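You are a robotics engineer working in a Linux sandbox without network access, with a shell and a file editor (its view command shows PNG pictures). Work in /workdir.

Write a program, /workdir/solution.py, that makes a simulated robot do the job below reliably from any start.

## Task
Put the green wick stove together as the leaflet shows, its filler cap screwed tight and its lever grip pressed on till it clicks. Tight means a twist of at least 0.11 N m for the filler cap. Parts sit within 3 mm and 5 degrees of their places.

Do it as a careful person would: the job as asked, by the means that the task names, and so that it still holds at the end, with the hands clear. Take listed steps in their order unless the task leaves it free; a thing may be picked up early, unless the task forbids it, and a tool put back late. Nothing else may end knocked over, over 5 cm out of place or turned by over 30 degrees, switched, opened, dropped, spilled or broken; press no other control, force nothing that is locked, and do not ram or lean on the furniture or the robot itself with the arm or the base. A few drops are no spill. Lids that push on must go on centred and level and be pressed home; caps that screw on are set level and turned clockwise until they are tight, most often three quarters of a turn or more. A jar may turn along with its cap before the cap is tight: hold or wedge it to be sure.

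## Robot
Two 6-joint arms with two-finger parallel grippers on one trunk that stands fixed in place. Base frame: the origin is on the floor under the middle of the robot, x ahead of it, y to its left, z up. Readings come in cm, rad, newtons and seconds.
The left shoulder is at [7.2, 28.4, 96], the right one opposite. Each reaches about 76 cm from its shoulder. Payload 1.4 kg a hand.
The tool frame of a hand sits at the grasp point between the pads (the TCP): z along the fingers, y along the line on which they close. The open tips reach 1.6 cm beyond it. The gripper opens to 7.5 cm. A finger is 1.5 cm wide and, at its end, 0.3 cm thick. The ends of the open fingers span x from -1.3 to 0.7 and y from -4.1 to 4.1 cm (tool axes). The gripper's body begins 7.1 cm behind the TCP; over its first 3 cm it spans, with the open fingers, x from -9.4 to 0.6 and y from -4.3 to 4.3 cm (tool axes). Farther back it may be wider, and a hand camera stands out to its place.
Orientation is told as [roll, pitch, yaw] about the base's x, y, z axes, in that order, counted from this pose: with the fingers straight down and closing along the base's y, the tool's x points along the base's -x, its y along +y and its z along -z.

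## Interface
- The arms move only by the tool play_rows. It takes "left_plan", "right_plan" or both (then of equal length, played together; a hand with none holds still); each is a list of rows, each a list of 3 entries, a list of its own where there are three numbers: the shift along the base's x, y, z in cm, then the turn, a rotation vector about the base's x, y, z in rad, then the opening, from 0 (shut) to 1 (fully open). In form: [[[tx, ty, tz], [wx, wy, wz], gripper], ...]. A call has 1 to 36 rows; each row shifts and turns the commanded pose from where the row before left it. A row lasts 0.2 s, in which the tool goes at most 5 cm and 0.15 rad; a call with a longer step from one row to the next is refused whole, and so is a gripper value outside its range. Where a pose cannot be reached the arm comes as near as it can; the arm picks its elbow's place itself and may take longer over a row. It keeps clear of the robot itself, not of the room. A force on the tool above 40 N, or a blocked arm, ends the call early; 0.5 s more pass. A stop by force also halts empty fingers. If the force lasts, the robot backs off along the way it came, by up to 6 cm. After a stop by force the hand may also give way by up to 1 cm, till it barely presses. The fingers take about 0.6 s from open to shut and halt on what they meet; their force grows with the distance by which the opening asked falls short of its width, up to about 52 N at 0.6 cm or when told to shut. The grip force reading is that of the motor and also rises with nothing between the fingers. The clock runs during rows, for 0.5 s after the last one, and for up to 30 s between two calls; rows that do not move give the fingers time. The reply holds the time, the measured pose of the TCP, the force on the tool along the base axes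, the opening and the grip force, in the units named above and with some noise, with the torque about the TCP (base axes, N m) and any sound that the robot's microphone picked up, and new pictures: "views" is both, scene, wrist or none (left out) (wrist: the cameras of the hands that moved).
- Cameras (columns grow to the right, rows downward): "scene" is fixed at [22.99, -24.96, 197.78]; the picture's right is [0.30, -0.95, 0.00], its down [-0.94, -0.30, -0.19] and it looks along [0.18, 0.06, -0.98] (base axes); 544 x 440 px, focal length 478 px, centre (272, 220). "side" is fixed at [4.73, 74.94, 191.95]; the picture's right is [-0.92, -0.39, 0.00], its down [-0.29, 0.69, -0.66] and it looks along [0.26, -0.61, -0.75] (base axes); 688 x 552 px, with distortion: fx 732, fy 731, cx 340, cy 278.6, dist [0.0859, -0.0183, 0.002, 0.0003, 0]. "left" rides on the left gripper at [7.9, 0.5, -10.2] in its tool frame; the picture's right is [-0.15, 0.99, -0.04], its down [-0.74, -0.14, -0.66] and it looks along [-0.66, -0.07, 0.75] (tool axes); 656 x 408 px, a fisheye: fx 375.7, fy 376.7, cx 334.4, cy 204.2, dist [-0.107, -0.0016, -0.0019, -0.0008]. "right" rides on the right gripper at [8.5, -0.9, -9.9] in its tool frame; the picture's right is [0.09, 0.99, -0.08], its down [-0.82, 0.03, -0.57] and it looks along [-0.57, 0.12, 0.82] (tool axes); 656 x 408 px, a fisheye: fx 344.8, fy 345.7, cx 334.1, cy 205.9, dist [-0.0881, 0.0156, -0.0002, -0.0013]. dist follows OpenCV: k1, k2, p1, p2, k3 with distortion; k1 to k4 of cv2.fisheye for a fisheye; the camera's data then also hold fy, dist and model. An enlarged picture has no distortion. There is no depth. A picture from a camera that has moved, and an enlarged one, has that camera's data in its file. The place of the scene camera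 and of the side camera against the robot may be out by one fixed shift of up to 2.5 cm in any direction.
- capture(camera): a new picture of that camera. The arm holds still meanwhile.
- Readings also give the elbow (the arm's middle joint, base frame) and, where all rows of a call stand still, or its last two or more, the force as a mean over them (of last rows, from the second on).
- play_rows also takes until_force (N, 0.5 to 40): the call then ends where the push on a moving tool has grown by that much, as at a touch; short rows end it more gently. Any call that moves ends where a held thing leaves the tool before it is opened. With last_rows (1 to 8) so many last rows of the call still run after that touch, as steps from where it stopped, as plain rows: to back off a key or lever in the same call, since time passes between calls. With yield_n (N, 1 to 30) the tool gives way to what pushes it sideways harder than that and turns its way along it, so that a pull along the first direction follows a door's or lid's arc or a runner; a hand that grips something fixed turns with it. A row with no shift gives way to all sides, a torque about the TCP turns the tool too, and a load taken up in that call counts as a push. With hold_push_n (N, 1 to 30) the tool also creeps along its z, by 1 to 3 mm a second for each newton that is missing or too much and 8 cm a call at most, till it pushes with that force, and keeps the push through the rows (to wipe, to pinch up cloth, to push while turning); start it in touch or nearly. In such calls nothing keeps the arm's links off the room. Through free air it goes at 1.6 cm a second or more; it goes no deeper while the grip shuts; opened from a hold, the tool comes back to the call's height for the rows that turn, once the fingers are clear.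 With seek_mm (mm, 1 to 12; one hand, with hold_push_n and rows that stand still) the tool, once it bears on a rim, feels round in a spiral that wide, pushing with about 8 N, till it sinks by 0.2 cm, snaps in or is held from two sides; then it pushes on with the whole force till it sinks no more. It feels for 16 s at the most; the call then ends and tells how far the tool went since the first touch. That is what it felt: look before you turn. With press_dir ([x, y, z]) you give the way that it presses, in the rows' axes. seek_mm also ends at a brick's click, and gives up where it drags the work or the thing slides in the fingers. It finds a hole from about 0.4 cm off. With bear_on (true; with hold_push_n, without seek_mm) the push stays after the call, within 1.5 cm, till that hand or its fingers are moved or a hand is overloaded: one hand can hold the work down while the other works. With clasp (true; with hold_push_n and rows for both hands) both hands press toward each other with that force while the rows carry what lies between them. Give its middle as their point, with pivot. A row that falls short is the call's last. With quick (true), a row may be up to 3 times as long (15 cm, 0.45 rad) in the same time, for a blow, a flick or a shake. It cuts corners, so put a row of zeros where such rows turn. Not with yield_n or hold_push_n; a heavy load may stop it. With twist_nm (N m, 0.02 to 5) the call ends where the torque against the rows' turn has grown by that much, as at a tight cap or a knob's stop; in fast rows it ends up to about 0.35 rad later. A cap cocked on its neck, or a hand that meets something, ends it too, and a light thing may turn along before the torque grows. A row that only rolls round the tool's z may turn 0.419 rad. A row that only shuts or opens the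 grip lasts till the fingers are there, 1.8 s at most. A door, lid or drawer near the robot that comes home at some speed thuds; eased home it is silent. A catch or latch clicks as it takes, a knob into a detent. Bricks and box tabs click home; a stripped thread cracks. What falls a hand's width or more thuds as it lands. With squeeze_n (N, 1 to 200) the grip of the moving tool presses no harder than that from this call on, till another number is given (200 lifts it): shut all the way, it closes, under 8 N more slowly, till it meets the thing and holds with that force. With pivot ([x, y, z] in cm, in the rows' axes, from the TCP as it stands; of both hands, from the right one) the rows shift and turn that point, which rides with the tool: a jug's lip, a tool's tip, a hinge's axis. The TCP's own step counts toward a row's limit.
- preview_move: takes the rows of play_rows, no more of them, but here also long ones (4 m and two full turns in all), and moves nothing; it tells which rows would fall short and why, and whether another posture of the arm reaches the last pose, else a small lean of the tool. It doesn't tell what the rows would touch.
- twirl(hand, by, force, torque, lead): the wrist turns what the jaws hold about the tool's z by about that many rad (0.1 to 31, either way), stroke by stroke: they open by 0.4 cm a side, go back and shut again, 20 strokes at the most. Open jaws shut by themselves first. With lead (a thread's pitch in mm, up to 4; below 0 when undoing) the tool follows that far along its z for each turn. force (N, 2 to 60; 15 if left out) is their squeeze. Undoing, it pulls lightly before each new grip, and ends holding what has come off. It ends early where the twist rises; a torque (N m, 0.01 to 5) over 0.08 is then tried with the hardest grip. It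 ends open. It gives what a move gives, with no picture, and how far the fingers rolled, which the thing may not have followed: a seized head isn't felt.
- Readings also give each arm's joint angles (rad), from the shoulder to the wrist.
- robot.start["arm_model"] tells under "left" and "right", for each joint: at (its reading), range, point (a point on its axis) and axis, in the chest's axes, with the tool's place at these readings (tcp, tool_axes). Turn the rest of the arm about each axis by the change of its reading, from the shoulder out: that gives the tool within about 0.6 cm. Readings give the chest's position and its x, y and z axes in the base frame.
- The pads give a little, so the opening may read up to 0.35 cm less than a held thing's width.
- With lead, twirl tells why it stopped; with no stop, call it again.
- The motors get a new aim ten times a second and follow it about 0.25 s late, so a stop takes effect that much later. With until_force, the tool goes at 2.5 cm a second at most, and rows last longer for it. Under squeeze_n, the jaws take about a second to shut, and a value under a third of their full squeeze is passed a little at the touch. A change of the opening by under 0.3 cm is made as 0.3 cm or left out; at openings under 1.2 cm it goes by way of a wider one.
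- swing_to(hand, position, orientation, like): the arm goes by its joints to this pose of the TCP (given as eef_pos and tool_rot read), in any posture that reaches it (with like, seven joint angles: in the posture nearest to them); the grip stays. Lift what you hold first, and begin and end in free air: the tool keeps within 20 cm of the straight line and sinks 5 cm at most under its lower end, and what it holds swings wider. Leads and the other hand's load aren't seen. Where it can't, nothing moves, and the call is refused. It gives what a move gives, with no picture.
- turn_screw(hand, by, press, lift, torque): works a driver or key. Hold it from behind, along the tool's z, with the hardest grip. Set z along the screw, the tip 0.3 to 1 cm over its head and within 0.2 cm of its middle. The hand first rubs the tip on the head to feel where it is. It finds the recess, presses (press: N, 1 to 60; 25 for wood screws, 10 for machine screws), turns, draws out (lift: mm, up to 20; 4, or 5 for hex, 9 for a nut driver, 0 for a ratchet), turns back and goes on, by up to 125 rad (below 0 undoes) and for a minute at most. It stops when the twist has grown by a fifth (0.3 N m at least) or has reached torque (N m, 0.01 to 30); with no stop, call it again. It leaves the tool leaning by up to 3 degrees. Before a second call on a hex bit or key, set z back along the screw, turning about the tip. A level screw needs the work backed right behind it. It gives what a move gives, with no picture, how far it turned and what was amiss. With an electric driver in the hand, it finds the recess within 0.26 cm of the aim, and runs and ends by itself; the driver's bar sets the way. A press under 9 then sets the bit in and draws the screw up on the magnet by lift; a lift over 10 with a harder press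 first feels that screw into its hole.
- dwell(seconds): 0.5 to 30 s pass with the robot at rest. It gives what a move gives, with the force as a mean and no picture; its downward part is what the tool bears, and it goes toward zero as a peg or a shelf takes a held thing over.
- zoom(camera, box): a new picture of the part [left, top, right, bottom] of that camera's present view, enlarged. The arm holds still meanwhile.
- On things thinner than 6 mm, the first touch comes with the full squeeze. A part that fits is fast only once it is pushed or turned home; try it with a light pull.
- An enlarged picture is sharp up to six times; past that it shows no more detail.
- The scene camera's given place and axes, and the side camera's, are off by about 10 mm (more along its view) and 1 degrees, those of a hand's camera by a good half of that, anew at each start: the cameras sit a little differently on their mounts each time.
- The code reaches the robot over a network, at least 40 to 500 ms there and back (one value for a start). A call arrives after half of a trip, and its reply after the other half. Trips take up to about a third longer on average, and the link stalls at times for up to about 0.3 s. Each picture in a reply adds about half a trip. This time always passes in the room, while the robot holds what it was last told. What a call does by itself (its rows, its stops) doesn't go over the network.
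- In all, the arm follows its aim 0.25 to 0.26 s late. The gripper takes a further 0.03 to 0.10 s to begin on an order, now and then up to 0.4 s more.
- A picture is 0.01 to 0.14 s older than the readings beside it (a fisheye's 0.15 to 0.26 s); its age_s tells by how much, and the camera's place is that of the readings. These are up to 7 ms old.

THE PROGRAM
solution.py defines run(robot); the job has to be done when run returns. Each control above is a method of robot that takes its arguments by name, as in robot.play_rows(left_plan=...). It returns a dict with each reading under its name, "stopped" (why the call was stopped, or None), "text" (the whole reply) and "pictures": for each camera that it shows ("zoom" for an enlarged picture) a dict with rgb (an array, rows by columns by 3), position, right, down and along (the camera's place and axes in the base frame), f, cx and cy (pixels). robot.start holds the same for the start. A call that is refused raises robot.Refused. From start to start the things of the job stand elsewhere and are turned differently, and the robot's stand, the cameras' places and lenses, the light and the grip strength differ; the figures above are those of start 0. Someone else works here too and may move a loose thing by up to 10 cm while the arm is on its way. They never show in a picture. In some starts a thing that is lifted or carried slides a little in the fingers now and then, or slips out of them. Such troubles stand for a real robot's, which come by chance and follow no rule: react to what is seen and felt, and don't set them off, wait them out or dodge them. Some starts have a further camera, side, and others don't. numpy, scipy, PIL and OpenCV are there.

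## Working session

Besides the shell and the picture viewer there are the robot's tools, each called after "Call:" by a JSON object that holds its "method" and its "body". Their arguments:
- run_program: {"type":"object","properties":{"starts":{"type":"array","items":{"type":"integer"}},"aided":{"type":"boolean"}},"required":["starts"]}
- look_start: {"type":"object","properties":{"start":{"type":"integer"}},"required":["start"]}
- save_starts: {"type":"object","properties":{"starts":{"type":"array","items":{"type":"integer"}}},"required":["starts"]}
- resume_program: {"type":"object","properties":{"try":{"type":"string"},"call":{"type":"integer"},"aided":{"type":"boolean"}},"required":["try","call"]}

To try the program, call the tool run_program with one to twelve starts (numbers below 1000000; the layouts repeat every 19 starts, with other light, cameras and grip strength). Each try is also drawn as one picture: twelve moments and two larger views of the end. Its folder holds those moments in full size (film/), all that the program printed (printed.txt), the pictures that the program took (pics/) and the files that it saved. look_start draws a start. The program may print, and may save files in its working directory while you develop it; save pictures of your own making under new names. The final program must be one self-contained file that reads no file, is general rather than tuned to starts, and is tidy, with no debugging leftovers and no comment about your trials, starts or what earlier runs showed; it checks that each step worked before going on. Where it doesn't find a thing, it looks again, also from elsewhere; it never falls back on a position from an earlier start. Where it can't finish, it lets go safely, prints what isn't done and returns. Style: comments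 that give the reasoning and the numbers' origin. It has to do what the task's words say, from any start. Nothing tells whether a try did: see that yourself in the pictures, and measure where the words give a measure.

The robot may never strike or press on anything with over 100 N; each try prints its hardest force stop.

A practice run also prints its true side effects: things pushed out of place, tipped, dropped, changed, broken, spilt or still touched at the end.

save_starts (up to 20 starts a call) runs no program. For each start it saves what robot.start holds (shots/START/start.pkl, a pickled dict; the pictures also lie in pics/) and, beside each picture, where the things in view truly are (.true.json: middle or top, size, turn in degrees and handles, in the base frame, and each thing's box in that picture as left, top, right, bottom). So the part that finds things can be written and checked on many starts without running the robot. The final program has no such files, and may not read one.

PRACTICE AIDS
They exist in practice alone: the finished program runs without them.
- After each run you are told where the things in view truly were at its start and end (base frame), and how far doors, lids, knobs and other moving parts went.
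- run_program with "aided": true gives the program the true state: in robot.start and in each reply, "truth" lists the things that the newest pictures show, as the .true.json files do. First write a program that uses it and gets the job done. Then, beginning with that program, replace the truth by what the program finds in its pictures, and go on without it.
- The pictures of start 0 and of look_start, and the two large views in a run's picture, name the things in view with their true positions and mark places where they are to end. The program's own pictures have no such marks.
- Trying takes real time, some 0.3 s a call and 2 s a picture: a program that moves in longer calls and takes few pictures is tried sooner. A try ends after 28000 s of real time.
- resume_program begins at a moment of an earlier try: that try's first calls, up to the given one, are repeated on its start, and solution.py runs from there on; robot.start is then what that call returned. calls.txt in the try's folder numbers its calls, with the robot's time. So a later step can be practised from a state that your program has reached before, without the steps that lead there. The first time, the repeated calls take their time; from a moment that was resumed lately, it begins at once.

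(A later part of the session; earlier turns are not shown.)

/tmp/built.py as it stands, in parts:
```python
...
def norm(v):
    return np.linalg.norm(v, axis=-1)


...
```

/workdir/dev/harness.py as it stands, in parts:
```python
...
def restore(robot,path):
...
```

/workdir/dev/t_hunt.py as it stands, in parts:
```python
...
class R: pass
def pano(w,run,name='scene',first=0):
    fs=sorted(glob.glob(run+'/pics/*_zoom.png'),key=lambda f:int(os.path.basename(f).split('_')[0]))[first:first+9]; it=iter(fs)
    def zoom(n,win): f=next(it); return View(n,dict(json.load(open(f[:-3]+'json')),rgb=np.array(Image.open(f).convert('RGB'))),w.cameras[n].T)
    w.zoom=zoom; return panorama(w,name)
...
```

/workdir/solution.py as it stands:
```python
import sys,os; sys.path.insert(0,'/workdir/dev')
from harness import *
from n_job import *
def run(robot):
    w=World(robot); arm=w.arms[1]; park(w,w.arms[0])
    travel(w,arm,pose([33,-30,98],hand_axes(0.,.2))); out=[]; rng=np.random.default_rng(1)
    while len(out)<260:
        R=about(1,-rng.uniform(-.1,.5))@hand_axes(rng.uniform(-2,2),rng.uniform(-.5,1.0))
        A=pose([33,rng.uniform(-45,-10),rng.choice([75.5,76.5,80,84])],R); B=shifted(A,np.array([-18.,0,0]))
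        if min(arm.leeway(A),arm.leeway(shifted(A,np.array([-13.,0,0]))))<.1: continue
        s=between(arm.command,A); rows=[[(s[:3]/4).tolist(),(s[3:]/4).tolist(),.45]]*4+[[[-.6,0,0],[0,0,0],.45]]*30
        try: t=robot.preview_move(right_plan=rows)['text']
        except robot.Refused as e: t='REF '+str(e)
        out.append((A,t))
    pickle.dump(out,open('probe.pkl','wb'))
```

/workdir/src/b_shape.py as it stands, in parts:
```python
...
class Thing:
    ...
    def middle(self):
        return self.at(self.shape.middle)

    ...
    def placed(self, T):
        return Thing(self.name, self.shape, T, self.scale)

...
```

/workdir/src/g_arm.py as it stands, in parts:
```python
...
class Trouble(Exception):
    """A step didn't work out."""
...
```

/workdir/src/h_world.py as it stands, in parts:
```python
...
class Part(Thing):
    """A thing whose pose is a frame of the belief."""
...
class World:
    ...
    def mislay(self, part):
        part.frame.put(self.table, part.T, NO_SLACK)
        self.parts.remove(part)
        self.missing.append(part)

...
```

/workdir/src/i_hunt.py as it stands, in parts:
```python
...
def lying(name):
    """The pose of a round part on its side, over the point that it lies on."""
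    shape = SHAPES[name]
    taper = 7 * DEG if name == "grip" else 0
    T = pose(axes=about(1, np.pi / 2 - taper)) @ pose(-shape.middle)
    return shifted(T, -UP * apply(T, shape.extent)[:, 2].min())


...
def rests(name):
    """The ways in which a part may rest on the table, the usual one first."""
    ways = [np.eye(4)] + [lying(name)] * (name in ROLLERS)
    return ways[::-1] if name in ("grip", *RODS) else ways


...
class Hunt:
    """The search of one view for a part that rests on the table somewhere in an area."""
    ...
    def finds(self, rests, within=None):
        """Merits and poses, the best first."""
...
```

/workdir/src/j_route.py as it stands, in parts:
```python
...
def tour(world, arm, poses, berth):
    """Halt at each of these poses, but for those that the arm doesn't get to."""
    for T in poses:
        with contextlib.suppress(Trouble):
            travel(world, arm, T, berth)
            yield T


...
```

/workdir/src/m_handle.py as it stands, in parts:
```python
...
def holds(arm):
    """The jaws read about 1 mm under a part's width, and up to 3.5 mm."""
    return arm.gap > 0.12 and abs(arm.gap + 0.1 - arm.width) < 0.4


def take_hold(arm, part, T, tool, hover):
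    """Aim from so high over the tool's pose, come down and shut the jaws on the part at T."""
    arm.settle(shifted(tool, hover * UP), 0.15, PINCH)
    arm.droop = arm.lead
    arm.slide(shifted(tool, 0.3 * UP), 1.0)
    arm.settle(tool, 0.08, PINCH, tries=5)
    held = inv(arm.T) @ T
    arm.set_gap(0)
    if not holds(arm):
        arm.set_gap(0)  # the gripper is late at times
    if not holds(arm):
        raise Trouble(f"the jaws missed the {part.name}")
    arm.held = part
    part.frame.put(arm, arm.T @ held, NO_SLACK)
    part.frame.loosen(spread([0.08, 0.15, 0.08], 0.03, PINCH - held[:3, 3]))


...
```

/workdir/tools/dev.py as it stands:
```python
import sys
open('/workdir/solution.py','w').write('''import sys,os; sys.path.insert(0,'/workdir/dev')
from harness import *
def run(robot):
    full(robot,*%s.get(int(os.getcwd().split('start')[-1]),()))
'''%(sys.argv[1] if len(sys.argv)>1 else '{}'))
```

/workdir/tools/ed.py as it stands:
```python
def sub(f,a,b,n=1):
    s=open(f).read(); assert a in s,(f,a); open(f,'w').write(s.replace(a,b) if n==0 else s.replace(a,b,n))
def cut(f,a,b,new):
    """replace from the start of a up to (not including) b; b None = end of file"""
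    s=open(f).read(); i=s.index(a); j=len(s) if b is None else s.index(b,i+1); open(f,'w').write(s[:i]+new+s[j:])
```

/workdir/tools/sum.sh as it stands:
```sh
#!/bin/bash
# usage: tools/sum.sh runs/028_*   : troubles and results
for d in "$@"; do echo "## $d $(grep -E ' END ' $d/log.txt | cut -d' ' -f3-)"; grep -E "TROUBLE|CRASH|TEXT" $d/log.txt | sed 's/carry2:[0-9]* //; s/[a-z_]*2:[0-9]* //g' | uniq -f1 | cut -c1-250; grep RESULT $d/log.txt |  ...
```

```bash
cd /workdir && grep -h " rods " runs/02[89]_*/log.txt | awk '{print $10,$11}' | tr '\n' ' '; cat > /tmp/tf.py <<'EOF'
import sys; sys.path.insert(0,'/workdir/dev')
from t_hunt import *
for run in sys.argv[1:]:
    if not os.path.exists(run+'/ck_survey.pkl'): continue
    w=restore(R(),run+'/ck_survey.pkl'); v=pano(w,run); allp=list(w.parts); out=[]
    for name in ['wick','post']:
        p=Part(w,name,w.table,np.eye(4),ANYWHERE); t=time.time()
        m,T=Hunt(w,v,p,WORK_AREA).finds(rests(name))[0]; c=p.placed(T).middle
        o=min(allp,key=lambda q:norm(q.middle[:2]-c[:2])); out.append('%s %.2f@%s+%.0f up%.0f %s %ds'%(name[:5],m,o.name[:6],norm(o.middle[:2]-c[:2]),T[2,2],c[:2].round(),time.time()-t))
    print(run[-2:],*out,flush=True)
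EOF
(python /tmp/tf.py runs/028_* runs/029_start4* runs/029_start50 > /tmp/a.txt & python /tmp/tf.py runs/029_start5[2-9] runs/029_start67 > /tmp/b.txt; wait; cat /tmp/a.txt /tmp/b.txt)
```

```text
-0.26, 0.94, -0.31, 0.75, -0.28, 0.55, -0.17, 0.79, -0.55, 0.81, -0.21, 0.69, -0.32, 0.79, -0.14, 0.46, -0.22, 0.47, -0.32, 0.55, -0.52, 0.93, -0.68, 0.74, -0.18, 0.24, -0.08, 0.41, -0.3, 0.89, 45 wick 0.66@wide s+5 up1 [ 55. -45.] 4s post 0.71@cap+9 up0 [ 24. -14.] 6s
48 wick 0.58@wide s+13 up1 [ 43. -24.] 4s post 0.91@shield+5 up1 [ 56. -29.] 5s
51 wick 0.74@leafle+14 up1 [67. 28.] 4s post 0.57@stand+7 up0 [42. 27.] 5s
53 wick 0.64@wick+1 up0 [26. -4.] 5s post 0.67@wick+8 up0 [18. -6.] 6s
46 wick 0.64@wick+1 up1 [ 25. -60.] 4s post 0.62@post+1 up1 [35.  1.] 6s
49 wick 0.69@tank+11 up1 [ 42. -14.] 4s post 0.57@stand+7 up1 [ 61. -57.] 5s
50 wick 0.70@leafle+11 up0 [68. -4.] 4s post 0.67@post+1 up1 [ 23. -48.] 5s
52 wick 0.71@grip+14 up0 [ 20. -24.] 4s post 0.64@stand+8 up1 [ 42. -69.] 5s
54 wick 0.59@tank+8 up1 [41. 20.] 4s post 0.65@wide s+14 up0 [18. 10.] 5s
55 wick 0.49@stand+6 up0 [ 75. -47.] 4s post 0.64@stand+6 up0 [ 62. -47.] 6s
56 wick 0.57@leafle+16 up1 [61. 16.] 3s post 0.57@cap+11 up0 [ 19. -26.] 4s
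57 wick 0.82@tank+14 up0 [ 62. -15.] 4s post 0.71@leafle+21 up0 [ 72. -19.] 5s
58 wick 0.76@wick+1 up1 [ 33. -39.] 3s post 0.80@post+1 up1 [ 33. -43.] 4s
59 wick 0.68@tank+10 up1 [ 41. -28.] 3s post 0.79@tank+10 up1 [ 41. -28.] 5s
67 wick 0.87@tank+11 up1 [ 30. -10.] 4s post 0.68@stand+9 up1 [41.  6.] 5s
```

```bash
cd /workdir && python - <<'EOF'
import sys; sys.path.insert(0,'tools')
from ed import *
f='src/i_hunt.py'
sub(f,'''    ways = [np.eye(4)] + [lying(name)] * (name in ROLLERS)
    return ways[::-1] if name in ("grip", *RODS) else ways
''','''    ways = [np.eye(4)] * (name not in RODS) + [lying(name)] * (name in ROLLERS)
    return ways[::-1] if name == "grip" else ways
''')
f='src/m_handle.py'
sub(f,'''    if not holds(arm):
        raise Trouble(f"the jaws missed the {part.name}")
''','''    if not holds(arm):
        if part.frame.parent is arm.world.table:
            arm.world.mislay(part)
        raise Trouble(f"the jaws missed the {part.name}")
''')
EOF
cd dev; (python mock.py ../runs/028_start4[58] ../runs/029_start5[0248] > /tmp/a.txt 2>&1 & python mock.py ../runs/028_start5[13] ../runs/029_start{46,49,55,56,57,67} > /tmp/b.txt 2>&1; wait; cat /tmp/a.txt /tmp/b.txt)
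```

```text
45 25s 2086rows sta:r/0.51
48 28s 2295rows gri:r>/0.43
50 27s 2220rows shi:r/0.55 sta:r/0.48
52 28s 2037rows sta:r/0.55
54 27s 2172rows sta:l/0.59
58 29s 2233rows gri:r>/0.54 shi:r/0.55 sta:r/0.58
51 22s 2224rows gri:l/0.54 sta:l/0.51
53 23s 2235rows gri:r>/0.52
46 30s 2067rows gri:r>/0.39 shi:r/0.56 sta:r/0.37
49 24s 2155rows shi:r/0.57 sta:r/0.40
55 33s 2278rows cap:l>/0.66 shi:r/0.59 sta:r/0.39
56 27s 2091rows shi:r/0.57 sta:r/0.49
57 28s 2271rows sta:r/0.49
67 26s 2280rows gri:l>/0.48
```

```bash
cd /workdir && python tools/dev.py
```

```text
(no output)
```

Call:
{"method": "run_program", "body": {"starts": [62,63]}}

```text
start 62: the program ran to its end; ended at 1242 s after 756 calls; force stops 0; side effects: none; picture: runs/031_start62/film.png
truly, at the start (base frame, cm): stove tank middle [53.8, 11.6, 78.3], turned -85.0 degrees; stove wick middle [45.0, -32.0, 79.2], turned 81.0 degrees; stove wick middle [44.1, -28.6, 79.2], turned 80.0 degrees; stove wick middle [43.3, -25.1, 79.2], turned -158.0 degrees; stove wick middle [42.4, -21.7, 79.2], turned 31.0 degrees; stove wick middle [41.2, -33.0, 79.2], turned 0.0 degrees; stove wick middle [40.3, -29.6, 79.2], turned 18.0 degrees; stove wick middle [39.4, -26.1, 79.2], turned -27.0 degrees; stove wick middle [38.5, -22.7, 79.2], turned -14.0 degrees; narrow burner sleeve middle [59.7, 51.8, 77.2], turned -49.0 degrees; wide burner sleeve middle [35.5, -10.8, 77.7], turned -118.0 degrees; heat shield middle [65.6, -11.4, 78.2], turned -94.0 degrees; flame spreader middle [42.5, 52.9, 74.6], turned 121.0 degrees; stove post middle [36.7, 28.4, 81.0], turned 110.0 degrees; stove post middle [37.5, 32.8, 81.0], turned 92.0 degrees; stove post middle [38.4, 37.2, 81.0], turned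 -143.0 degrees
truly, at the end (base frame, cm): stove tank middle [53.7, 11.5, 78.3], turned -87.0 degrees; stove wick middle [44.8, -31.9, 79.2], turned 81.0 degrees; stove wick middle [44.0, -28.5, 79.2], turned 80.0 degrees; stove wick middle [43.1, -25.0, 79.2], turned -158.0 degrees; stove wick middle [42.2, -21.5, 79.2], turned 31.0 degrees; stove wick middle [41.0, -32.9, 79.2], turned 0.0 degrees; stove wick middle [55.4, 6.6, 79.8], turned 134.0 degrees; stove wick middle [57.2, 11.6, 79.8], turned -18.0 degrees; stove wick middle [64.3, -5.0, 73.7], turned 98.0 degrees; narrow burner sleeve middle [59.7, 51.8, 77.2], turned -49.0 degrees; wide burner sleeve middle [35.5, -10.8, 77.7], turned -118.0 degrees; heat shield middle [65.6, -11.5, 78.2], turned -94.0 degrees; flame spreader middle [42.5, 52.9, 74.6], turned 121.0 degrees; stove post middle [36.6, 28.4, 81.0], turned 111.0 degrees; stove post middle [37.5, 32.8, 81.0], turned 92.0 degrees; stove post middle [38.4, 37.2, 81.0], turned -143.0 degrees
wick: the wick doesn't sit well
wick: the jaws missed the wick
wick: the jaws missed the wick
wick: the jaws missed the wick
wick: something is in the left hand's way
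wick: the jaws missed the wick
wick: something is in the left hand's way
wick: stopped in row 3 (left hand): the held thing left the tool; the commanded pose is now the measured one
Stopped: the wick can't be put in. Not done: wick, narrow sleeve, spreader, wide sleeve, shield, post, ring, stand.

start 63: the program ran to its end; ended at 1924 s after 1707 calls; force stops 0; side effects: stove post3 is still touched; picture: runs/031_start63/film.png
truly, at the start (base frame, cm): stove tank middle [60.9, -7.7, 78.1], turned -80.0 degrees; stove wick middle [40.6, 21.7, 79.1], turned 171.0 degrees; stove wick middle [40.9, 18.2, 79.1], turned -69.0 degrees; stove wick middle [41.3, 14.7, 79.1], turned 148.0 degrees; stove wick middle [41.7, 11.2, 79.1], turned -87.0 degrees; stove wick middle [44.5, 22.1, 79.1], turned 86.0 degrees; stove wick middle [44.9, 18.6, 79.1], turned 156.0 degrees; stove wick middle [45.2, 15.1, 79.1], turned -41.0 degrees; stove wick middle [45.6, 11.6, 79.1], turned -97.0 degrees; narrow burner sleeve middle [67.0, 40.0, 77.1], turned -72.0 degrees; wide burner sleeve middle [68.0, -37.2, 77.6], turned -106.0 degrees; heat shield middle [49.9, -36.2, 78.0], turned -38.0 degrees; flame spreader middle [41.5, 37.6, 74.6], turned 109.0 degrees; stove post middle [47.2, -45.7, 80.9], turned 150.0 degrees; stove post middle [46.2, -50.1, 80.9], turned -135.0 degrees; stove post middle [45.3, -54.4, 80.9], turned -76.0 degrees
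truly, at the end (base frame, cm): stove tank middle [60.9, -7.7, 78.1], turned -79.0 degrees; stove wick middle [64.9, -10.0, 79.7], turned 99.0 degrees; stove wick middle [64.3, -7.3, 79.7], turned -91.0 degrees; stove wick middle [63.2, -12.4, 79.7], turned 150.0 degrees; stove wick middle [62.0, -5.6, 79.7], turned -63.0 degrees; stove wick middle [60.5, -12.9, 79.7], turned 118.0 degrees; stove wick middle [59.2, -6.2, 79.7], turned 174.0 degrees; stove wick middle [58.1, -11.2, 79.7], turned -9.0 degrees; stove wick middle [57.5, -8.5, 79.7], turned -96.0 degrees; narrow burner sleeve middle [61.1, -9.3, 86.4], turned -116.0 degrees; wide burner sleeve middle [61.2, -9.2, 86.9], turned -138.0 degrees; heat shield middle [61.2, -9.4, 87.4], turned 50.0 degrees; flame spreader middle [61.2, -9.3, 91.0], turned 147.0 degrees; stove post middle [56.3, -35.2, 80.9], turned 124.0 degrees; stove post middle [52.8, -38.4, 80.9], turned -126.0 degrees; stove post middle [-1.2, -57.9, 98.3], turned -61.0 degrees
wick: the wick doesn't sit well
post: stopped in row 3 (right hand): the held thing left the tool; the commanded pose is now the measured one
post: the right arm fell short
post: the right arm fell short
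post: the right arm fell short
post: the post keeps sliding in the hand
post: the post can't be set down as it is held
post: no hand can get the post to a place
post: no hand can get the post to a place
Stopped: the post can't be put in. Not done: post, ring, stand.
```

```bash
cd /workdir && tools/sum.sh runs/031_*; grep -nE "=====|TROUBLE|RESULT" runs/031_start62/log.txt | cut -c1-150
```

```text
## runs/031_start62 sim 1242.2 real 1309 cpu 137
57 TEXT play_rows None left hand out of reach, approached as far as the arm can: row 11 (row 11: the arm would meet the robot's body; short by 1.6 cm and 0.07 rad)
131 TEXT play_rows None heard: snap
570 TROUBLE the wick doesn't sit well @ inspect:69 gaps [2.16, 2.18]
593 TROUBLE the jaws missed the wick @ carry:22 pick:119 take_hold:50 gaps [0.0, 2.18]
666 TROUBLE something is in the left hand's way @ carry:22 pick:119 take_hold:42 settle:181 gaps [2.21, 2.18]
689 TROUBLE the jaws missed the wick @ carry:22 pick:119 take_hold:50 gaps [0.0, 2.18]
729 TROUBLE something is in the left hand's way @ carry:23 run:236 fit:217 lower:207 align:182 settle:181 gaps [0.55, 2.18]
745 TEXT play_rows stopped in row 3 (left hand): the held thing left the tool; the commanded pose is now the measured one heard: thud | stopped in row 3 (left hand): the held thing left the tool; the commanded pose is now the measured one
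745 TROUBLE stopped in row 3 (left hand): the held thing left the tool; the commanded pose is now the measured one @ carry:23 run:236 fit:217 lower:207 align:182 settle:182 follow:148 play_rows:136 gaps [0.0, 2.18]
gr0.12 ca0.21 wi0.22 wi0.14 wi3.39 
## runs/031_start63 sim 1924.2 real 3364 cpu 372
120 TEXT play_rows None heard: snap
470 TROUBLE the wick doesn't sit well @ inspect:69 gaps [7.5, 2.19]
1148 TEXT play_rows stopped in row 3 (right hand): the held thing left the tool; the commanded pose is now the measured one stopped in row 3 (right hand): the held thing left the tool; the commanded pose is now the measured one
1148 TROUBLE stopped in row 3 (right hand): the held thing left the tool; the commanded pose is now the measured one @ carry:22 pick:121 draw_out:63 lift:157 slide:153 follow:148 play_rows:136 gaps [2.96, 0.0]
1377 TEXT play_rows None right hand out of reach, approached as far as the arm can: row 1 (row 1: joint 6 at its end (1 is at the shoulder); short by 0.9 cm and 0.052 rad)
1377 TROUBLE the right arm fell short @ carry:23 run:236 fit:217 lower:207 align:182 settle:182 follow:148 play_rows:136 gaps [2.96, 1.04]
1516 TEXT play_rows None right hand out of reach, approached as far as the arm can: row 1 (row 1: joint 4 at its end (1 is at the shoulder); short by 0.7 cm and 0.052 rad)
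1516 TROUBLE the right arm fell short @ carry:23 run:236 fit:217 lower:207 align:185 settle:182 follow:148 play_rows:136 gaps [2.96, 1.04]
1637 TEXT play_rows None right hand out of reach, approached as far as the arm can: row 1 (row 1: the arm would meet the other arm; short by 0.6 cm and 0.017 rad)
1637 TROUBLE the right arm fell short @ carry:23 run:236 fit:217 lower:207 align:185 settle:182 follow:148 play_rows:136 gaps [2.96, 1.06]
1667 TROUBLE the post keeps sliding in the hand @ carry:23 run:235 approach:178 gaps [2.96, 1.06]
1686 TROUBLE the post can't be set down as it is held @ carry:23 run:235 approach:174 aim:169 gaps [2.96, 1.06]
1694 TROUBLE no hand can get the post to a place @ next_move:253 best_move:233 gaps [2.96, 1.06]
gr0.36 ca0.13 wi0.21 wi1.06 wi0.12 wi0.13 wi0.16 wi0.18 wi0.19 wi0.21 wi0.22 na0.27 sp0.34 wi0.17 sh0.44 
78:90 ===== grip left q 1.09 pinch 0 tilt -52 [36.33 13.17 74.27] [52.63 22.79 80.33] SEAT cpu 89
125:140 RESULT grip 0.12 [-0.02 -0.    0.  ] [-0.18  0.58 -0.  ]
131:145 ===== cap left q 1.13 pinch 0 tilt 30 [36.19 21.42 73.51] [44.18  8.25 81.24] SEAT cpu 93
399:419 RESULT cap 0.21 [ 0.06  0.   -0.05] [-0.11 -1.05  0.  ]
401:420 ===== wick left q 1.05 pinch 0 tilt 52 [ 37.75 -23.76  74.1 ] [57.19  7.59 74.7 ] SEAT cpu 108
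460:469 RESULT wick 0.22 [-0.01  0.06 -0.  ] [-0.02  0.09 -0.  ]
462:470 ===== wick left q 1.05 pinch 0 tilt 52 [ 38.51 -27.17  74.  ] [57.02 10.49 74.68] SEAT cpu 113
521:519 RESULT wick 0.14 [ 0.02 -0.02  0.  ] [ 0.04  0.12 -0.  ]
523:520 ===== wick right q 1.05 pinch 0 tilt 52 [ 39.33 -30.6   74.02] [55.29  5.46 74.66] SEAT cpu 118
582:570 RESULT wick 3.39 [0.36 0.1  0.86] [-2.8   4.62 -0.  ]
583:570 TROUBLE the wick doesn't sit well @ inspect2:72 inspect:69 gaps [2.16, 2.18]
586:577 ===== wick left q 1.03 pinch 0 tilt 45 [55.17  5.87 75.56] [55.29  5.51 74.7 ] SEAT cpu 124
597:593 TROUBLE the jaws missed the wick @ carry2:70 carry:22 pick:119 hold2:83 take_hold:50 gaps [0.0, 2.18]
600:601 ===== wick left q 1.00 pinch 0 tilt 45 [55.19  5.82 75.37] [55.29  5.51 74.69] SEAT cpu 125
611:619 TROUBLE the jaws missed the wick @ carry2:70 carry:22 pick:119 hold2:83 take_hold:50 gaps [0.0, 2.18]
614:627 ===== wick left q 0.91 pinch 0 tilt 45 [55.19  5.81 75.28] [55.29  5.51 74.69] SEAT cpu 127
625:643 TROUBLE the jaws missed the wick @ carry2:70 carry:22 pick:119 hold2:83 take_hold:50 gaps [0.0, 2.18]
628:651 ===== wick left q 0.91 pinch 0 tilt 52 [55.2   5.81 75.24] [55.29  5.51 74.69] SEAT cpu 129
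638:666 TROUBLE something is in the left hand's way @ carry2:70 carry:22 pick:119 hold2:83 take_hold:42 settle2:42 settle:181 gaps [2.21, 2.18]
641:673 ===== wick left q 0.96 pinch 0 tilt 38 [55.23  5.85 75.27] [55.29  5.5  74.69] SEAT cpu 131
652:689 TROUBLE the jaws missed the wick @ carry2:70 carry:22 pick:119 hold2:83 take_hold:50 gaps [0.0, 2.18]
655:697 ===== wick left q 0.88 pinch 0 tilt 52 [55.35  5.94 75.27] [55.29  5.5  74.69] SEAT cpu 132
685:729 TROUBLE something is in the left hand's way @ carry2:70 carry:23 run:236 fit:217 lower:207 align:182 settle2:42 settle:181 gaps [0.55, 2.18]
688:737 ===== wick left q 1.01 pinch 1 tilt -135 [-0.37 53.75 91.73] [55.    5.3  74.69] SEAT cpu 136
699:745 TROUBLE stopped in row 3 (left hand): the held thing left the tool; the commanded pose is now the measured one @ carry2:70 carry:23 run:236 fi
```

View /workdir/runs/031_start62/film.png

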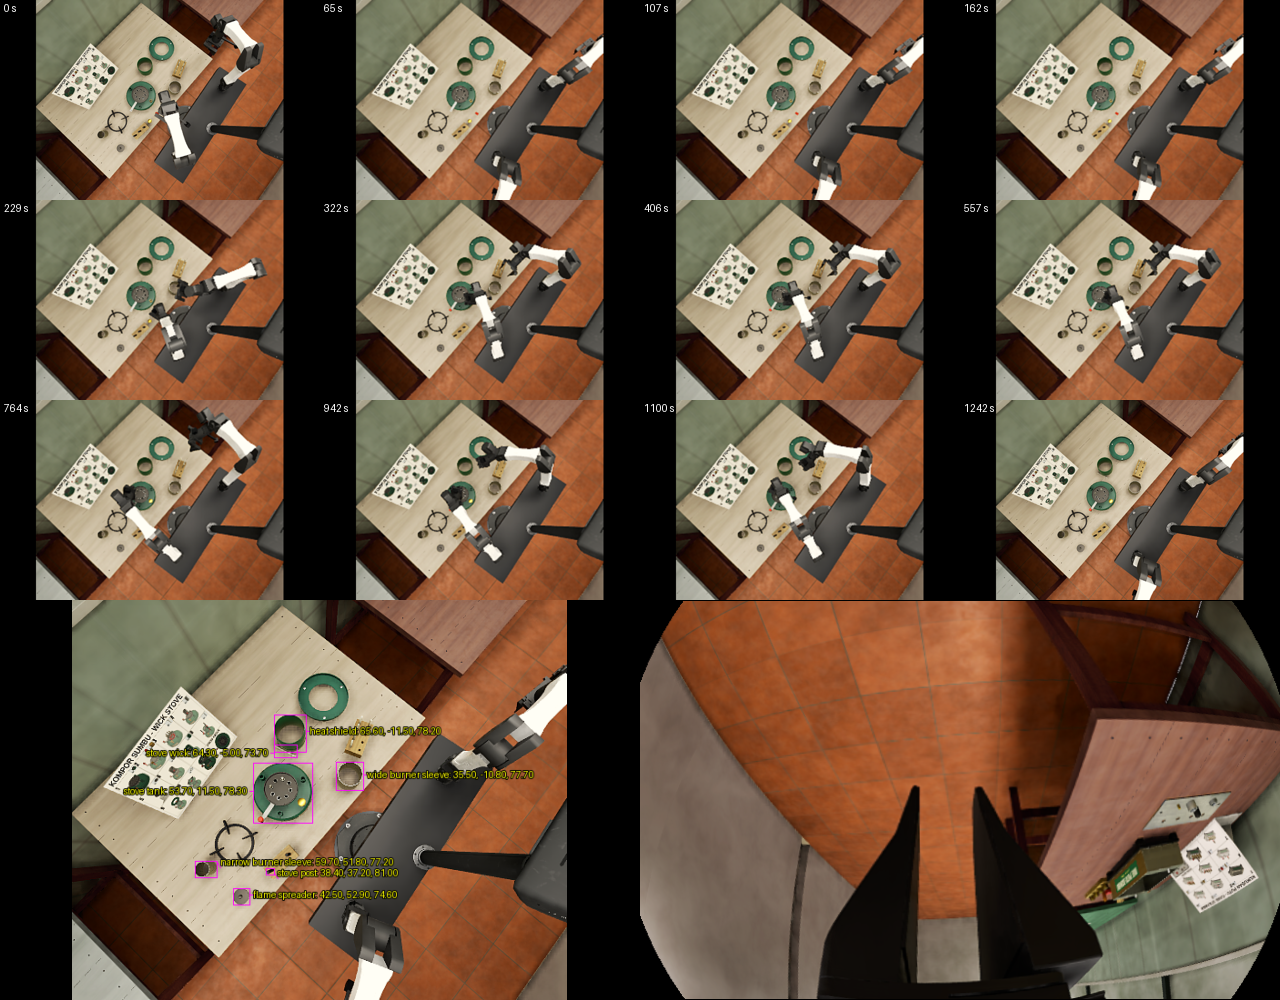

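```bash
cd /workdir && sed -n '540,612p' runs/031_start62/log.txt | grep -v tank | cut -c1-150; cat tools/mont.py
```

```text
538  see scene wick None
539  see#269 side long rack True sup 0.88 n156 sh0.52 step [-0.04 -0.01 -0.03] [-0.03 -0.02 -0.1 ] sw 0.002 
539  see#270 side wick True sup 1.00 n59 sh0.42 step [-0.06  0.    0.  ] [ 0.1   0.18 -0.11] sw 0.008 
541  see#272 right wick True sup 0.92 n76 sh0.56 step [-0.    0.03 -0.  ] [ 0.02 -0.    0.02] sw -0.003 
542  see#274 left wick True sup 0.98 n85 sh0.57 step [ 0.   -0.04  0.02] [ 0.   -0.14  0.01] sw -0.001 
543  see#276 scene wick True sup 0.97 n32 sh0.27 step [-0.01 -0.03  0.  ] [-0.06 -0.   -0.01] sw 0.005 
544  see#278 side wick True sup 0.96 n76 sh0.53 step [-0.01 -0.01 -0.01] [ 0.    0.02 -0.01] sw 0.001 
544   check 0.07 h 11.90 gap 0.78
546  settle right 0.147 calls 2 F [3.  1.8 0.5] strain [-0.02 -0.23 -0.24]
547  see#280 right wick True sup 0.88 n78 sh0.55 step [0.05 0.12 0.01] [ 0.54 -0.25 -0.01] sw -0.001 
548  see#282 left wick True sup 0.97 n86 sh0.57 step [ 0.01  0.05 -0.02] [0.12 0.05 0.  ] sw -0.002 
549  see#284 scene wick True sup 1.00 n30 sh0.26 step [-0. -0.  0.] [-0.07  0.02 -0.  ] sw 0.002 
550  see#286 side wick True sup 0.95 n75 sh0.52 step [-0.  0. -0.] [-0.04  0.03 -0.  ] sw 0.003 
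550   check 0.01 h 9.81 gap 0.78
555  settle right 0.044 calls 5 F [-0.5  0.5 -0.1] strain [ 0.05 -0.44  0.09]
560   sink True h 0.24 [ 0.3 -0.5  0.4]
560  settle right 0.050 calls 0 F [ 0.3 -0.5  0.4] strain [-0.16  0.16 -0.26]
561  see right wick None
562  see left wick None
563  see scene wick None
564  see side wick None
564   check 0.02 h 0.30 gap 0.78
567  see#296 right wick True sup 0.86 n49 sh0.34 step [0.19 0.24 1.14] [-2.1  -0.28  0.03] sw -0.006 LOOSE
568  see#298 left wick True sup 0.79 n58 sh0.38 step [-0.34  0.05 -0.28] [-2.35 -2.79  0.25] sw 0.001 LOOSE
569  see#300 scene wick False sup 0.26 n35 sh0.31 step [ 0.    0.01 -0.  ] [ 0.05  0.06 -0.  ] sw -0.001 
570  see#302 side wick None sup 0.64 n42 sh0.29 step [ 0.12 -0.4  -0.2 ] [ 0.96  0.45 -0.31] sw 0.001 
570 RESULT wick 3.39 [0.36 0.1  0.86] [-2.8   4.62 -0.  ]
570 TROUBLE the wick doesn't sit well @ inspect2:72 inspect:69 gaps [2.16, 2.18]
570 CHECKPOINT t570 sim 849.9 real 961
576 CHECKPOINT 576 sim 871.6 real 974
577 ===== wick left q 1.03 pinch 0 tilt 45 [55.17  5.87 75.56] [55.29  5.51 74.7 ] SEAT cpu 124
583  see#304 left wick True sup 0.88 n41 sh0.36 step [ 0.02 -0.04 -0.2 ] [-2.6  -0.96  0.17] sw 0.001 LOOSE
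584  see#306 right wick False sup 0.49 n55 sh0.38 step [-0.14  0.27  0.29] [-2.11 -1.23 -0.22] sw -0.000 
585  see scene wick None
586  see side wick None
589  settle left 0.122 calls 3 F [-1.3  0.4  0.2] strain [-0.04  0.35  0.02]
591  settle left 0.049 calls 1 F [ 0.4 -0.2  1.1] strain [-0.13  0.02 -0.42]
593 TROUBLE the jaws missed the wick @ carry2:70 carry:22 pick:119 hold2:83 take_hold:50 gaps [0.0, 2.18]
593 CHECKPOINT t593 sim 900.4 real 997
600 CHECKPOINT 600 sim 921.4 real 1009
601 ===== wick left q 1.00 pinch 0 tilt 45 [55.19  5.82 75.37] [55.29  5.51 74.69] SEAT cpu 125
607  see#312 left wick True sup 0.86 n43 sh0.36 step [-0.   -0.01 -0.1 ] [-1.38  0.74  0.05] sw -0.003 LOOSE
608  see#314 right wick False sup 0.43 n53 sh0.40 step [-0.14  0.28  0.23] [-1.56 -0.31 -0.36] sw 0.001 
609  see scene wick None
610  see side wick None
611  settle left 0.078 calls 1 F [-1.1  0.  -0.3] strain [-0.02  0.06 -0.09]
617  settle left 0.088 calls 5 F [-0.1  0.2  0.4] strain [0.1  0.18 0.51]
619 TROUBLE the jaws missed the wick @ carry2:70 carry:22 pick:119 hold2:83 take_hold:50 gaps [0.0, 2.18]
619 CHECKPOINT t619 sim 952.6 real 1034
import sys, cv2, numpy as np
def mont(files, out, cols=2, scale=1.0):
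    ims=[cv2.imread(f) if isinstance(f,str) else f for f in files]
    ims=[cv2.resize(i,None,fx=scale,fy=scale,interpolation=cv2.INTER_AREA if scale<1 else cv2.INTER_CUBIC) for i in ims]
    h=max(i.shape[0] for i in ims); w=max(i.shape[1] for i in ims)
    rows=(len(ims)+cols-1)//cols
    o=np.zeros((rows*h,cols*w,3),np.uint8)
    for k,i in enumerate(ims):
        i=i.copy()
        if isinstance(files[k],str):
            cv2.putText(i,'/'.join(files[k].split('/')[-3::2])[-26:-4],(3,12),cv2.FONT_HERSHEY_SIMPLEX,0.4,(255,0,255),1)
        o[k//cols*h:k//cols*h+i.shape[0],k%cols*w:k%cols*w+i.shape[1]]=i
    cv2.imwrite(out,o)
if __name__=='__main__':
    mont(sys.argv[4:],sys.argv[1],int(sys.argv[2]),float(sys.argv[3]))
```

```bash
cd /workdir/runs/031_start62 && python /workdir/tools/mont.py /tmp/m.jpg 2 0.9 s0296.jpg s0298.jpg s0304.jpg s0306.jpg
```

```text
(no output)
```

View /tmp/m.jpg

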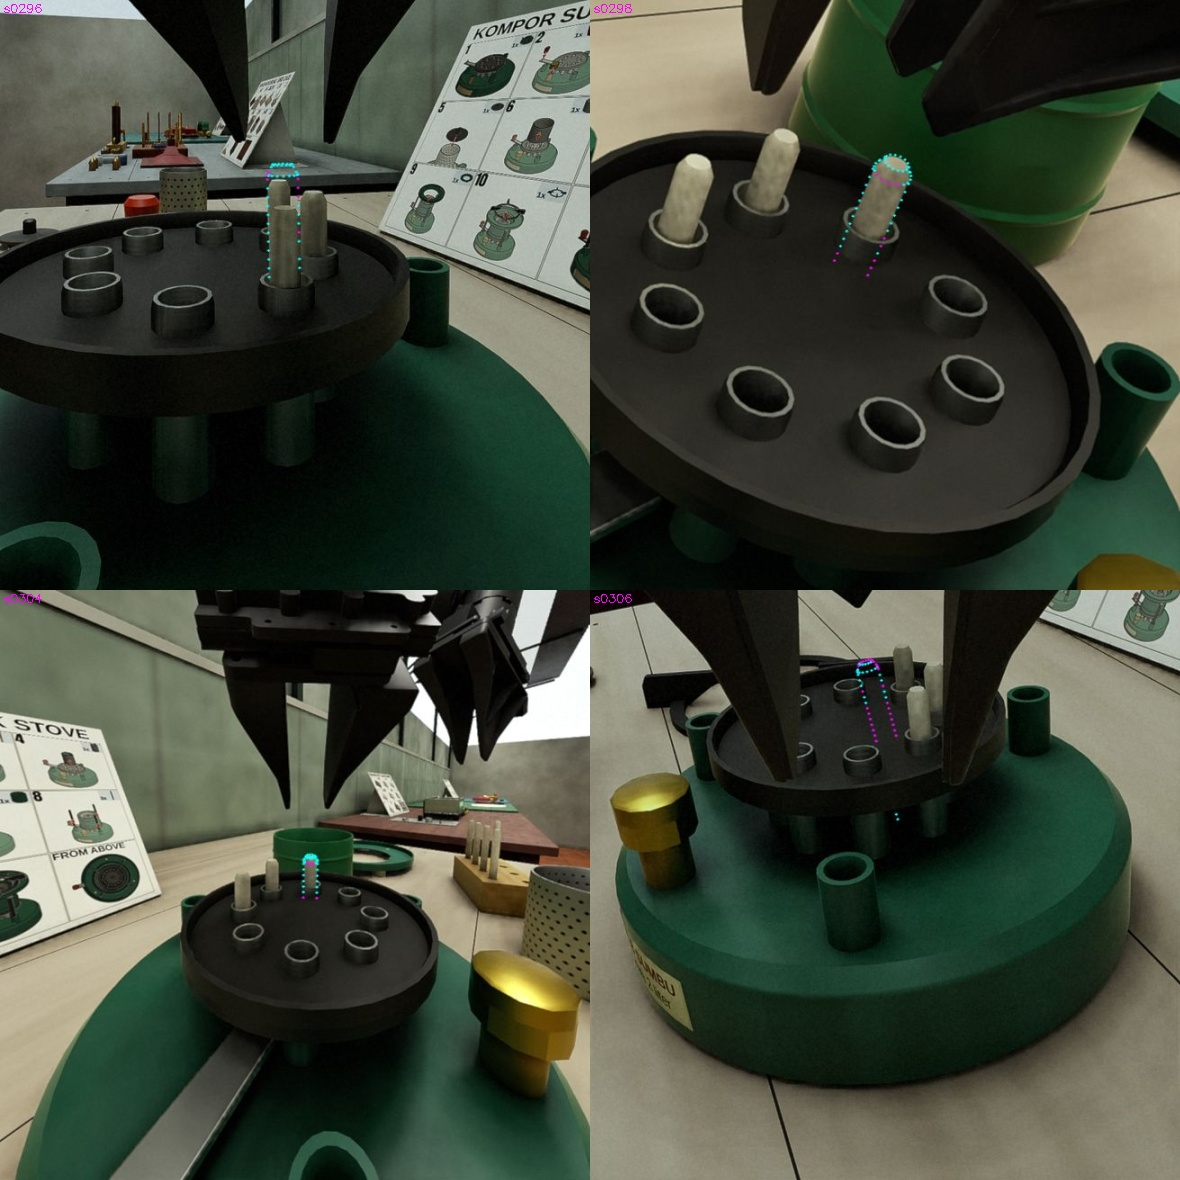

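```bash
cd /workdir && awk '$1>=1100' runs/031_start63/log.txt | grep -E "=====|TROUBLE|RESULT|SPOT|hold|sink|check" | sed 's/@.*gaps/gaps/' | cut -c1-130 | head -80
```

```text
1102   check 0.02 h 1.65 gap 0.30
1110   sink True h 0.11 [-1.2 -0.4 -2.1]
1114   check 0.01 h 0.11 gap 0.30
1120 RESULT shield 0.44 [-0.14  0.03  0.08] [0.11 0.21 0.  ]
1121 ===== post right q 0.60 pinch 0 tilt 15 [ 46.21 -46.67  73.85] [ 46.23 -46.6   73.86] stop cpu 193
1136   hold post 1.04
1148 TROUBLE stopped in row 3 (right hand): the held thing left the tool; the commanded pose is now the measured one gaps [2.96, 0
1168 SPOT scene post 0.56 [ 32.28 -20.62  73.84] up 0.0
1180 SPOT side post 0.50 [33.73 18.89 73.84] up 0.0
1192 SPOT scene post 0.42 [ 66.46 -65.04  73.84] up 0.0
1204 SPOT side post 0.55 [33.74 19.24 73.84] up 0.0
1208 SPOT right post 0.66 [ 64.2  -43.12  73.84] up 0.0
1209 ===== post right q 0.60 pinch 1 tilt -15 [ 45.18 -50.91  73.84] [ 46.21 -46.6   73.84] stop cpu 267
1223   hold post 1.04
1254   check 0.35 h 6.70 gap 1.04
1261   check 0.27 h 4.77 gap 1.04
1273   sink BLOCKED h 3.90 [0.6 0.  0. ]
1279   check 1.12 h 4.63 gap 1.04
1285   check 0.94 h 4.66 gap 1.04
1290   check 0.79 h 4.73 gap 1.04
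1302   sink BLOCKED h 3.82 [-0.1 -0.1  2.4]
1311   check 0.90 h 4.52 gap 1.04
1318   check 0.93 h 4.86 gap 1.04
1326   check 1.76 h 3.44 gap 1.04
1338   sink BLOCKED h 2.74 [-0.1  0.7  2.4]
1344   check 1.93 h 5.69 gap 1.04
1351   check 0.85 h 4.83 gap 1.04
1357   check 0.86 h 4.61 gap 1.04
1369   sink BLOCKED h 3.86 [-0.3  0.4  0.3]
1375   check 1.51 h 4.92 gap 1.04
1377 TROUBLE the right arm fell short gaps [2.96, 1.04]
1400 SPOT scene post 0.45 [ 31.95 -28.81  73.84] up 0.0
1412 SPOT side post 0.60 [ 37.   -58.17  73.84] up 0.0
1424 SPOT scene post 0.68 [53.72  9.14 73.84] up 0.0
1425 ===== post right q 0.56 pinch 2 tilt -135 [ -3.33 -63.07  91.64] [ 39.87 -40.39  73.81] stop cpu 321
1432   check 0.70 h 6.98 gap 1.04
1440   check 1.11 h 4.53 gap 1.04
1448   check 0.92 h 4.51 gap 1.04
1455   check 1.28 h 4.57 gap 1.04
1467   sink BLOCKED h 3.90 [-0.3 -0.3  1.6]
1473   check 1.34 h 4.45 gap 1.04
1479   check 0.90 h 4.73 gap 1.04
1486   check 1.25 h 4.71 gap 1.04
1495   sink BLOCKED h 4.02 [ 0.2  0.  -1.7]
1503   check 1.30 h 4.56 gap 1.04
1509   check 0.66 h 4.81 gap 1.04
1514   check 1.14 h 4.51 gap 1.04
1516 TROUBLE the right arm fell short gaps [2.96, 1.04]
1537 SPOT scene short rack 0.89 [ 48.63 -42.34  73.25] up 1.0
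1538 ===== post right q 0.57 pinch 2 tilt -135 [ -3.75 -62.48  91.  ] [ 48.67 -42.28  73.84] stop cpu 341
1545   check 0.07 h 7.81 gap 1.04
1550   check 0.08 h 4.63 gap 1.04
1560   sink True h 0.20 [0.  0.6 0.3]
1566   check 0.08 h 0.01 gap 1.04
1573 ===== post right q 0.60 pinch 0 tilt -30 [ 46.   -45.68  73.82] [ 51.4  -38.76  73.83] stop cpu 347
1588   hold post 1.06
1615   check 0.68 h 7.42 gap 1.06
1625   check 1.09 h 4.50 gap 1.06
1631   check 0.96 h 4.65 gap 1.06
1636   check 1.03 h 4.70 gap 1.06
1637 TROUBLE the right arm fell short gaps [2.96, 1.06]
1645 ===== post right q 0.47 pinch 2 tilt -135 [ -3.49 -63.74  94.38] [ 53.03 -36.05  73.82] stop cpu 359
1652   check 1.55 h 4.30 gap 1.06
1657   check 2.67 h 3.95 gap 1.06
1662   check 1.50 h 5.08 gap 1.06
1667   check 3.23 h 3.61 gap 1.06
1667 TROUBLE the post keeps sliding in the hand gaps [2.96, 1.06]
1675 ===== post right q 0.50 pinch 2 tilt -135 [ -5.21 -69.27  91.05] [ 48.71 -42.4   73.83] stop cpu 366
1686   check 4.11 h 4.75 gap 1.06
1686 TROUBLE the post can't be set down as it is held gaps [2.96, 1.06]
1694 TROUBLE no hand can get the post to a place gaps [2.96, 1.06]
1699 TROUBLE no hand can get the post to a place gaps [2.96, 1.06]
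```

View /workdir/runs/031_start63/film.png

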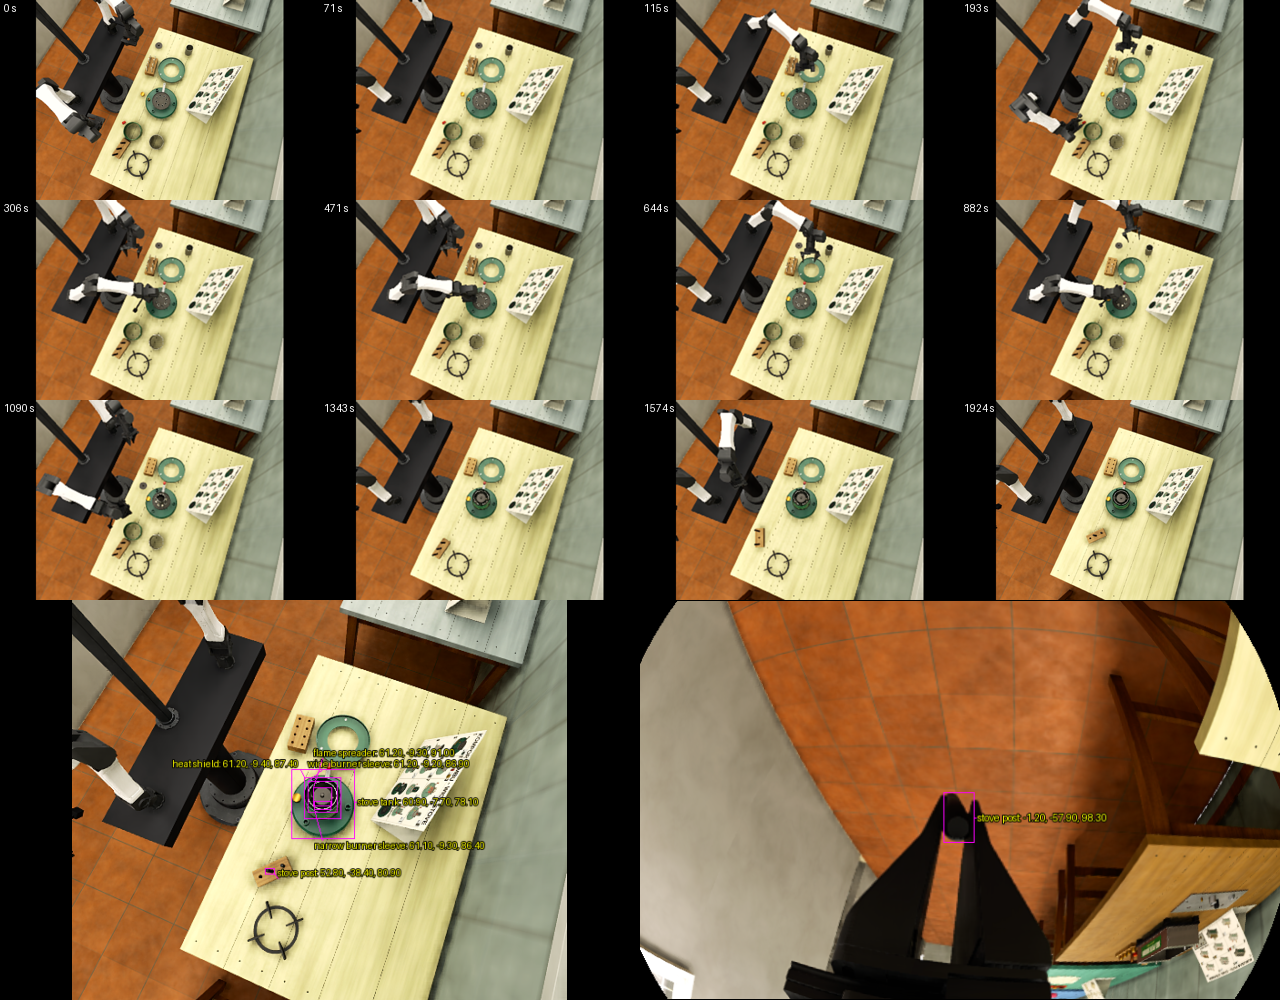

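```bash
cd /workdir && awk '$1>=1124 && $1<=1150' runs/031_start63/log.txt | cut -c1-140; sed -n '1135,1152p' runs/031_start63/calls.txt | tr '\n' ';'; awk '$1>=464 && $1<=470' runs/031_start63/log.txt | grep wick | cut -c1-140
```

```text
1126  see#744 right short rack True sup 0.99 n214 sh0.56 step [-0.01 -0.09 -0.02] [ 0.02  0.04 -0.03] sw -0.020 
1126  see#745 right post True sup 0.83 n92 sh0.59 step [0.02 0.07 0.  ] [ 0.03 -0.03  0.  ] sw 0.003 
1127  see#746 left short rack True sup 0.94 n203 sh0.62 step [ 0.06  0.04 -0.01] [0.   0.01 0.04] sw -0.017 
1127  see left post None
1128  see#748 scene short rack True sup 0.66 n89 sh0.38 step [-0.01 -0.01  0.  ] [ 0.   -0.   -0.03] sw 0.010 
1128  see scene post None
1129  see#750 side short rack True sup 0.75 n213 sh0.72 step [ 0.02  0.02 -0.02] [ 0.    0.01 -0.06] sw -0.005 
1129  see#751 side post True sup 0.94 n68 sh0.61 step [-0.    0.   -0.01] [-0.1  -0.05  0.  ] sw 0.002 
1131  settle right 0.154 calls 2 F [-1.3 -0.1 -0.1] strain [ 0.27 -0.11 -0.38]
1135  settle right 0.062 calls 3 F [-1.   0.4  0.3] strain [-0.07  0.25  0.09]
1136   hold post 1.04
1139  see#752 right short rack True sup 1.00 n213 sh0.55 step [ 0.01 -0.   -0.01] [-0.2   0.15  0.05] sw -0.022 
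1139  see#753 right post True sup 0.98 n41 sh0.26 step [-0.08 -0.04  0.  ] [0.2  0.21 0.01] sw 0.002 
1140  see#754 left short rack True sup 0.96 n203 sh0.62 step [ 0.02 -0.03 -0.02] [0.02 0.04 0.07] sw -0.011 
1140  see left post None
1141  see#756 scene short rack True sup 0.77 n73 sh0.32 step [-0.01 -0.01  0.01] [ 0.03 -0.07 -0.01] sw 0.011 
1141  see scene post None
1142  see#758 side short rack True sup 0.74 n209 sh0.70 step [ 0.01  0.   -0.02] [-0.02  0.06 -0.03] sw -0.010 
1142  see#759 side post True sup 1.00 n32 sh0.32 step [ 0.03 -0.01 -0.  ] [-0.01 -0.01 -0.01] sw 0.001 
1144  see#760 right short rack True sup 1.00 n202 sh0.56 step [0.11 0.05 0.  ] [-0.05 -0.    0.31] sw -0.019 
1144  see#761 right post True sup 0.96 n50 sh0.32 step [-0.08  0.02  0.  ] [0.06 0.31 0.  ] sw 0.003 
1145  see#762 left short rack True sup 0.97 n199 sh0.62 step [-0.03 -0.03 -0.02] [0.04 0.07 0.02] sw -0.014 
1145  see left post None
1146  see#764 scene short rack True sup 0.71 n86 sh0.37 step [-0.01 -0.    0.01] [ 0.04 -0.08  0.01] sw 0.011 
1146  see scene post None
1147  see#766 side short rack True sup 0.75 n213 sh0.72 step [ 0.    0.   -0.01] [-0.    0.02 -0.03] sw -0.010 
1147  see#767 side post True sup 1.00 n36 sh0.37 step [-0.01  0.   -0.  ] [ 0.02  0.07 -0.  ] sw 0.004 
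1148 TEXT play_rows stopped in row 3 (right hand): the held thing left the tool; the commanded pose is now the measured one stopped in row 3
1148 TROUBLE stopped in row 3 (right hand): the held thing left the tool; the commanded pose is now the measured one @ carry2:70 carry:22 pi
1148 CHECKPOINT t1148 sim 1265.2 real 1746
1135 1257.5 s play_rows;1136 1258.7 s play_rows;1137 1259.7 s play_rows;1138 1260.6 s play_rows;1139 1260.7 s zoom;1140 1261.1 s zoom;1141 1261.3 s zoom;1142 1261.5 s zoom;1143 1262.8 s play_rows;1144 1263.0 s zoom;1145 1263.3 s zoom;1146 1263.5 s zoom;1147 1263.7 s zoom;1148 1265.2 s play_rows;1149 1266.2 s play_rows;1150 1267.3 s play_rows;1151 1268.3 s play_rows;1152 1269.5 s play_rows;464  see scene wick None
467  see#225 right wick True sup 0.83 n35 sh0.28 step [ 0.03 -0.06  0.08] [-0.29 -0.13  0.  ] sw 0.001 
468  see#227 left wick True sup 0.92 n39 sh0.29 step [-0.02 -0.06  0.27] [ 0.43  0.16 -0.  ] sw -0.002 LOOSE
469  see#229 side wick True sup 0.81 n43 sh0.30 step [-0.03  0.16  0.04] [-1.36 -0.24  0.01] sw -0.003 
470  see#231 scene wick True sup 0.64 n22 sh0.19 step [-0.    0.01  0.01] [-0.04 -0.04  0.01] sw 0.000 
470 RESULT wick 1.06 [ 0.11 -0.    0.4 ] [0.13 1.03 0.  ]
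470 TROUBLE the wick doesn't sit well @ inspect2:72 inspect:69 gaps [7.5, 2.19]
```

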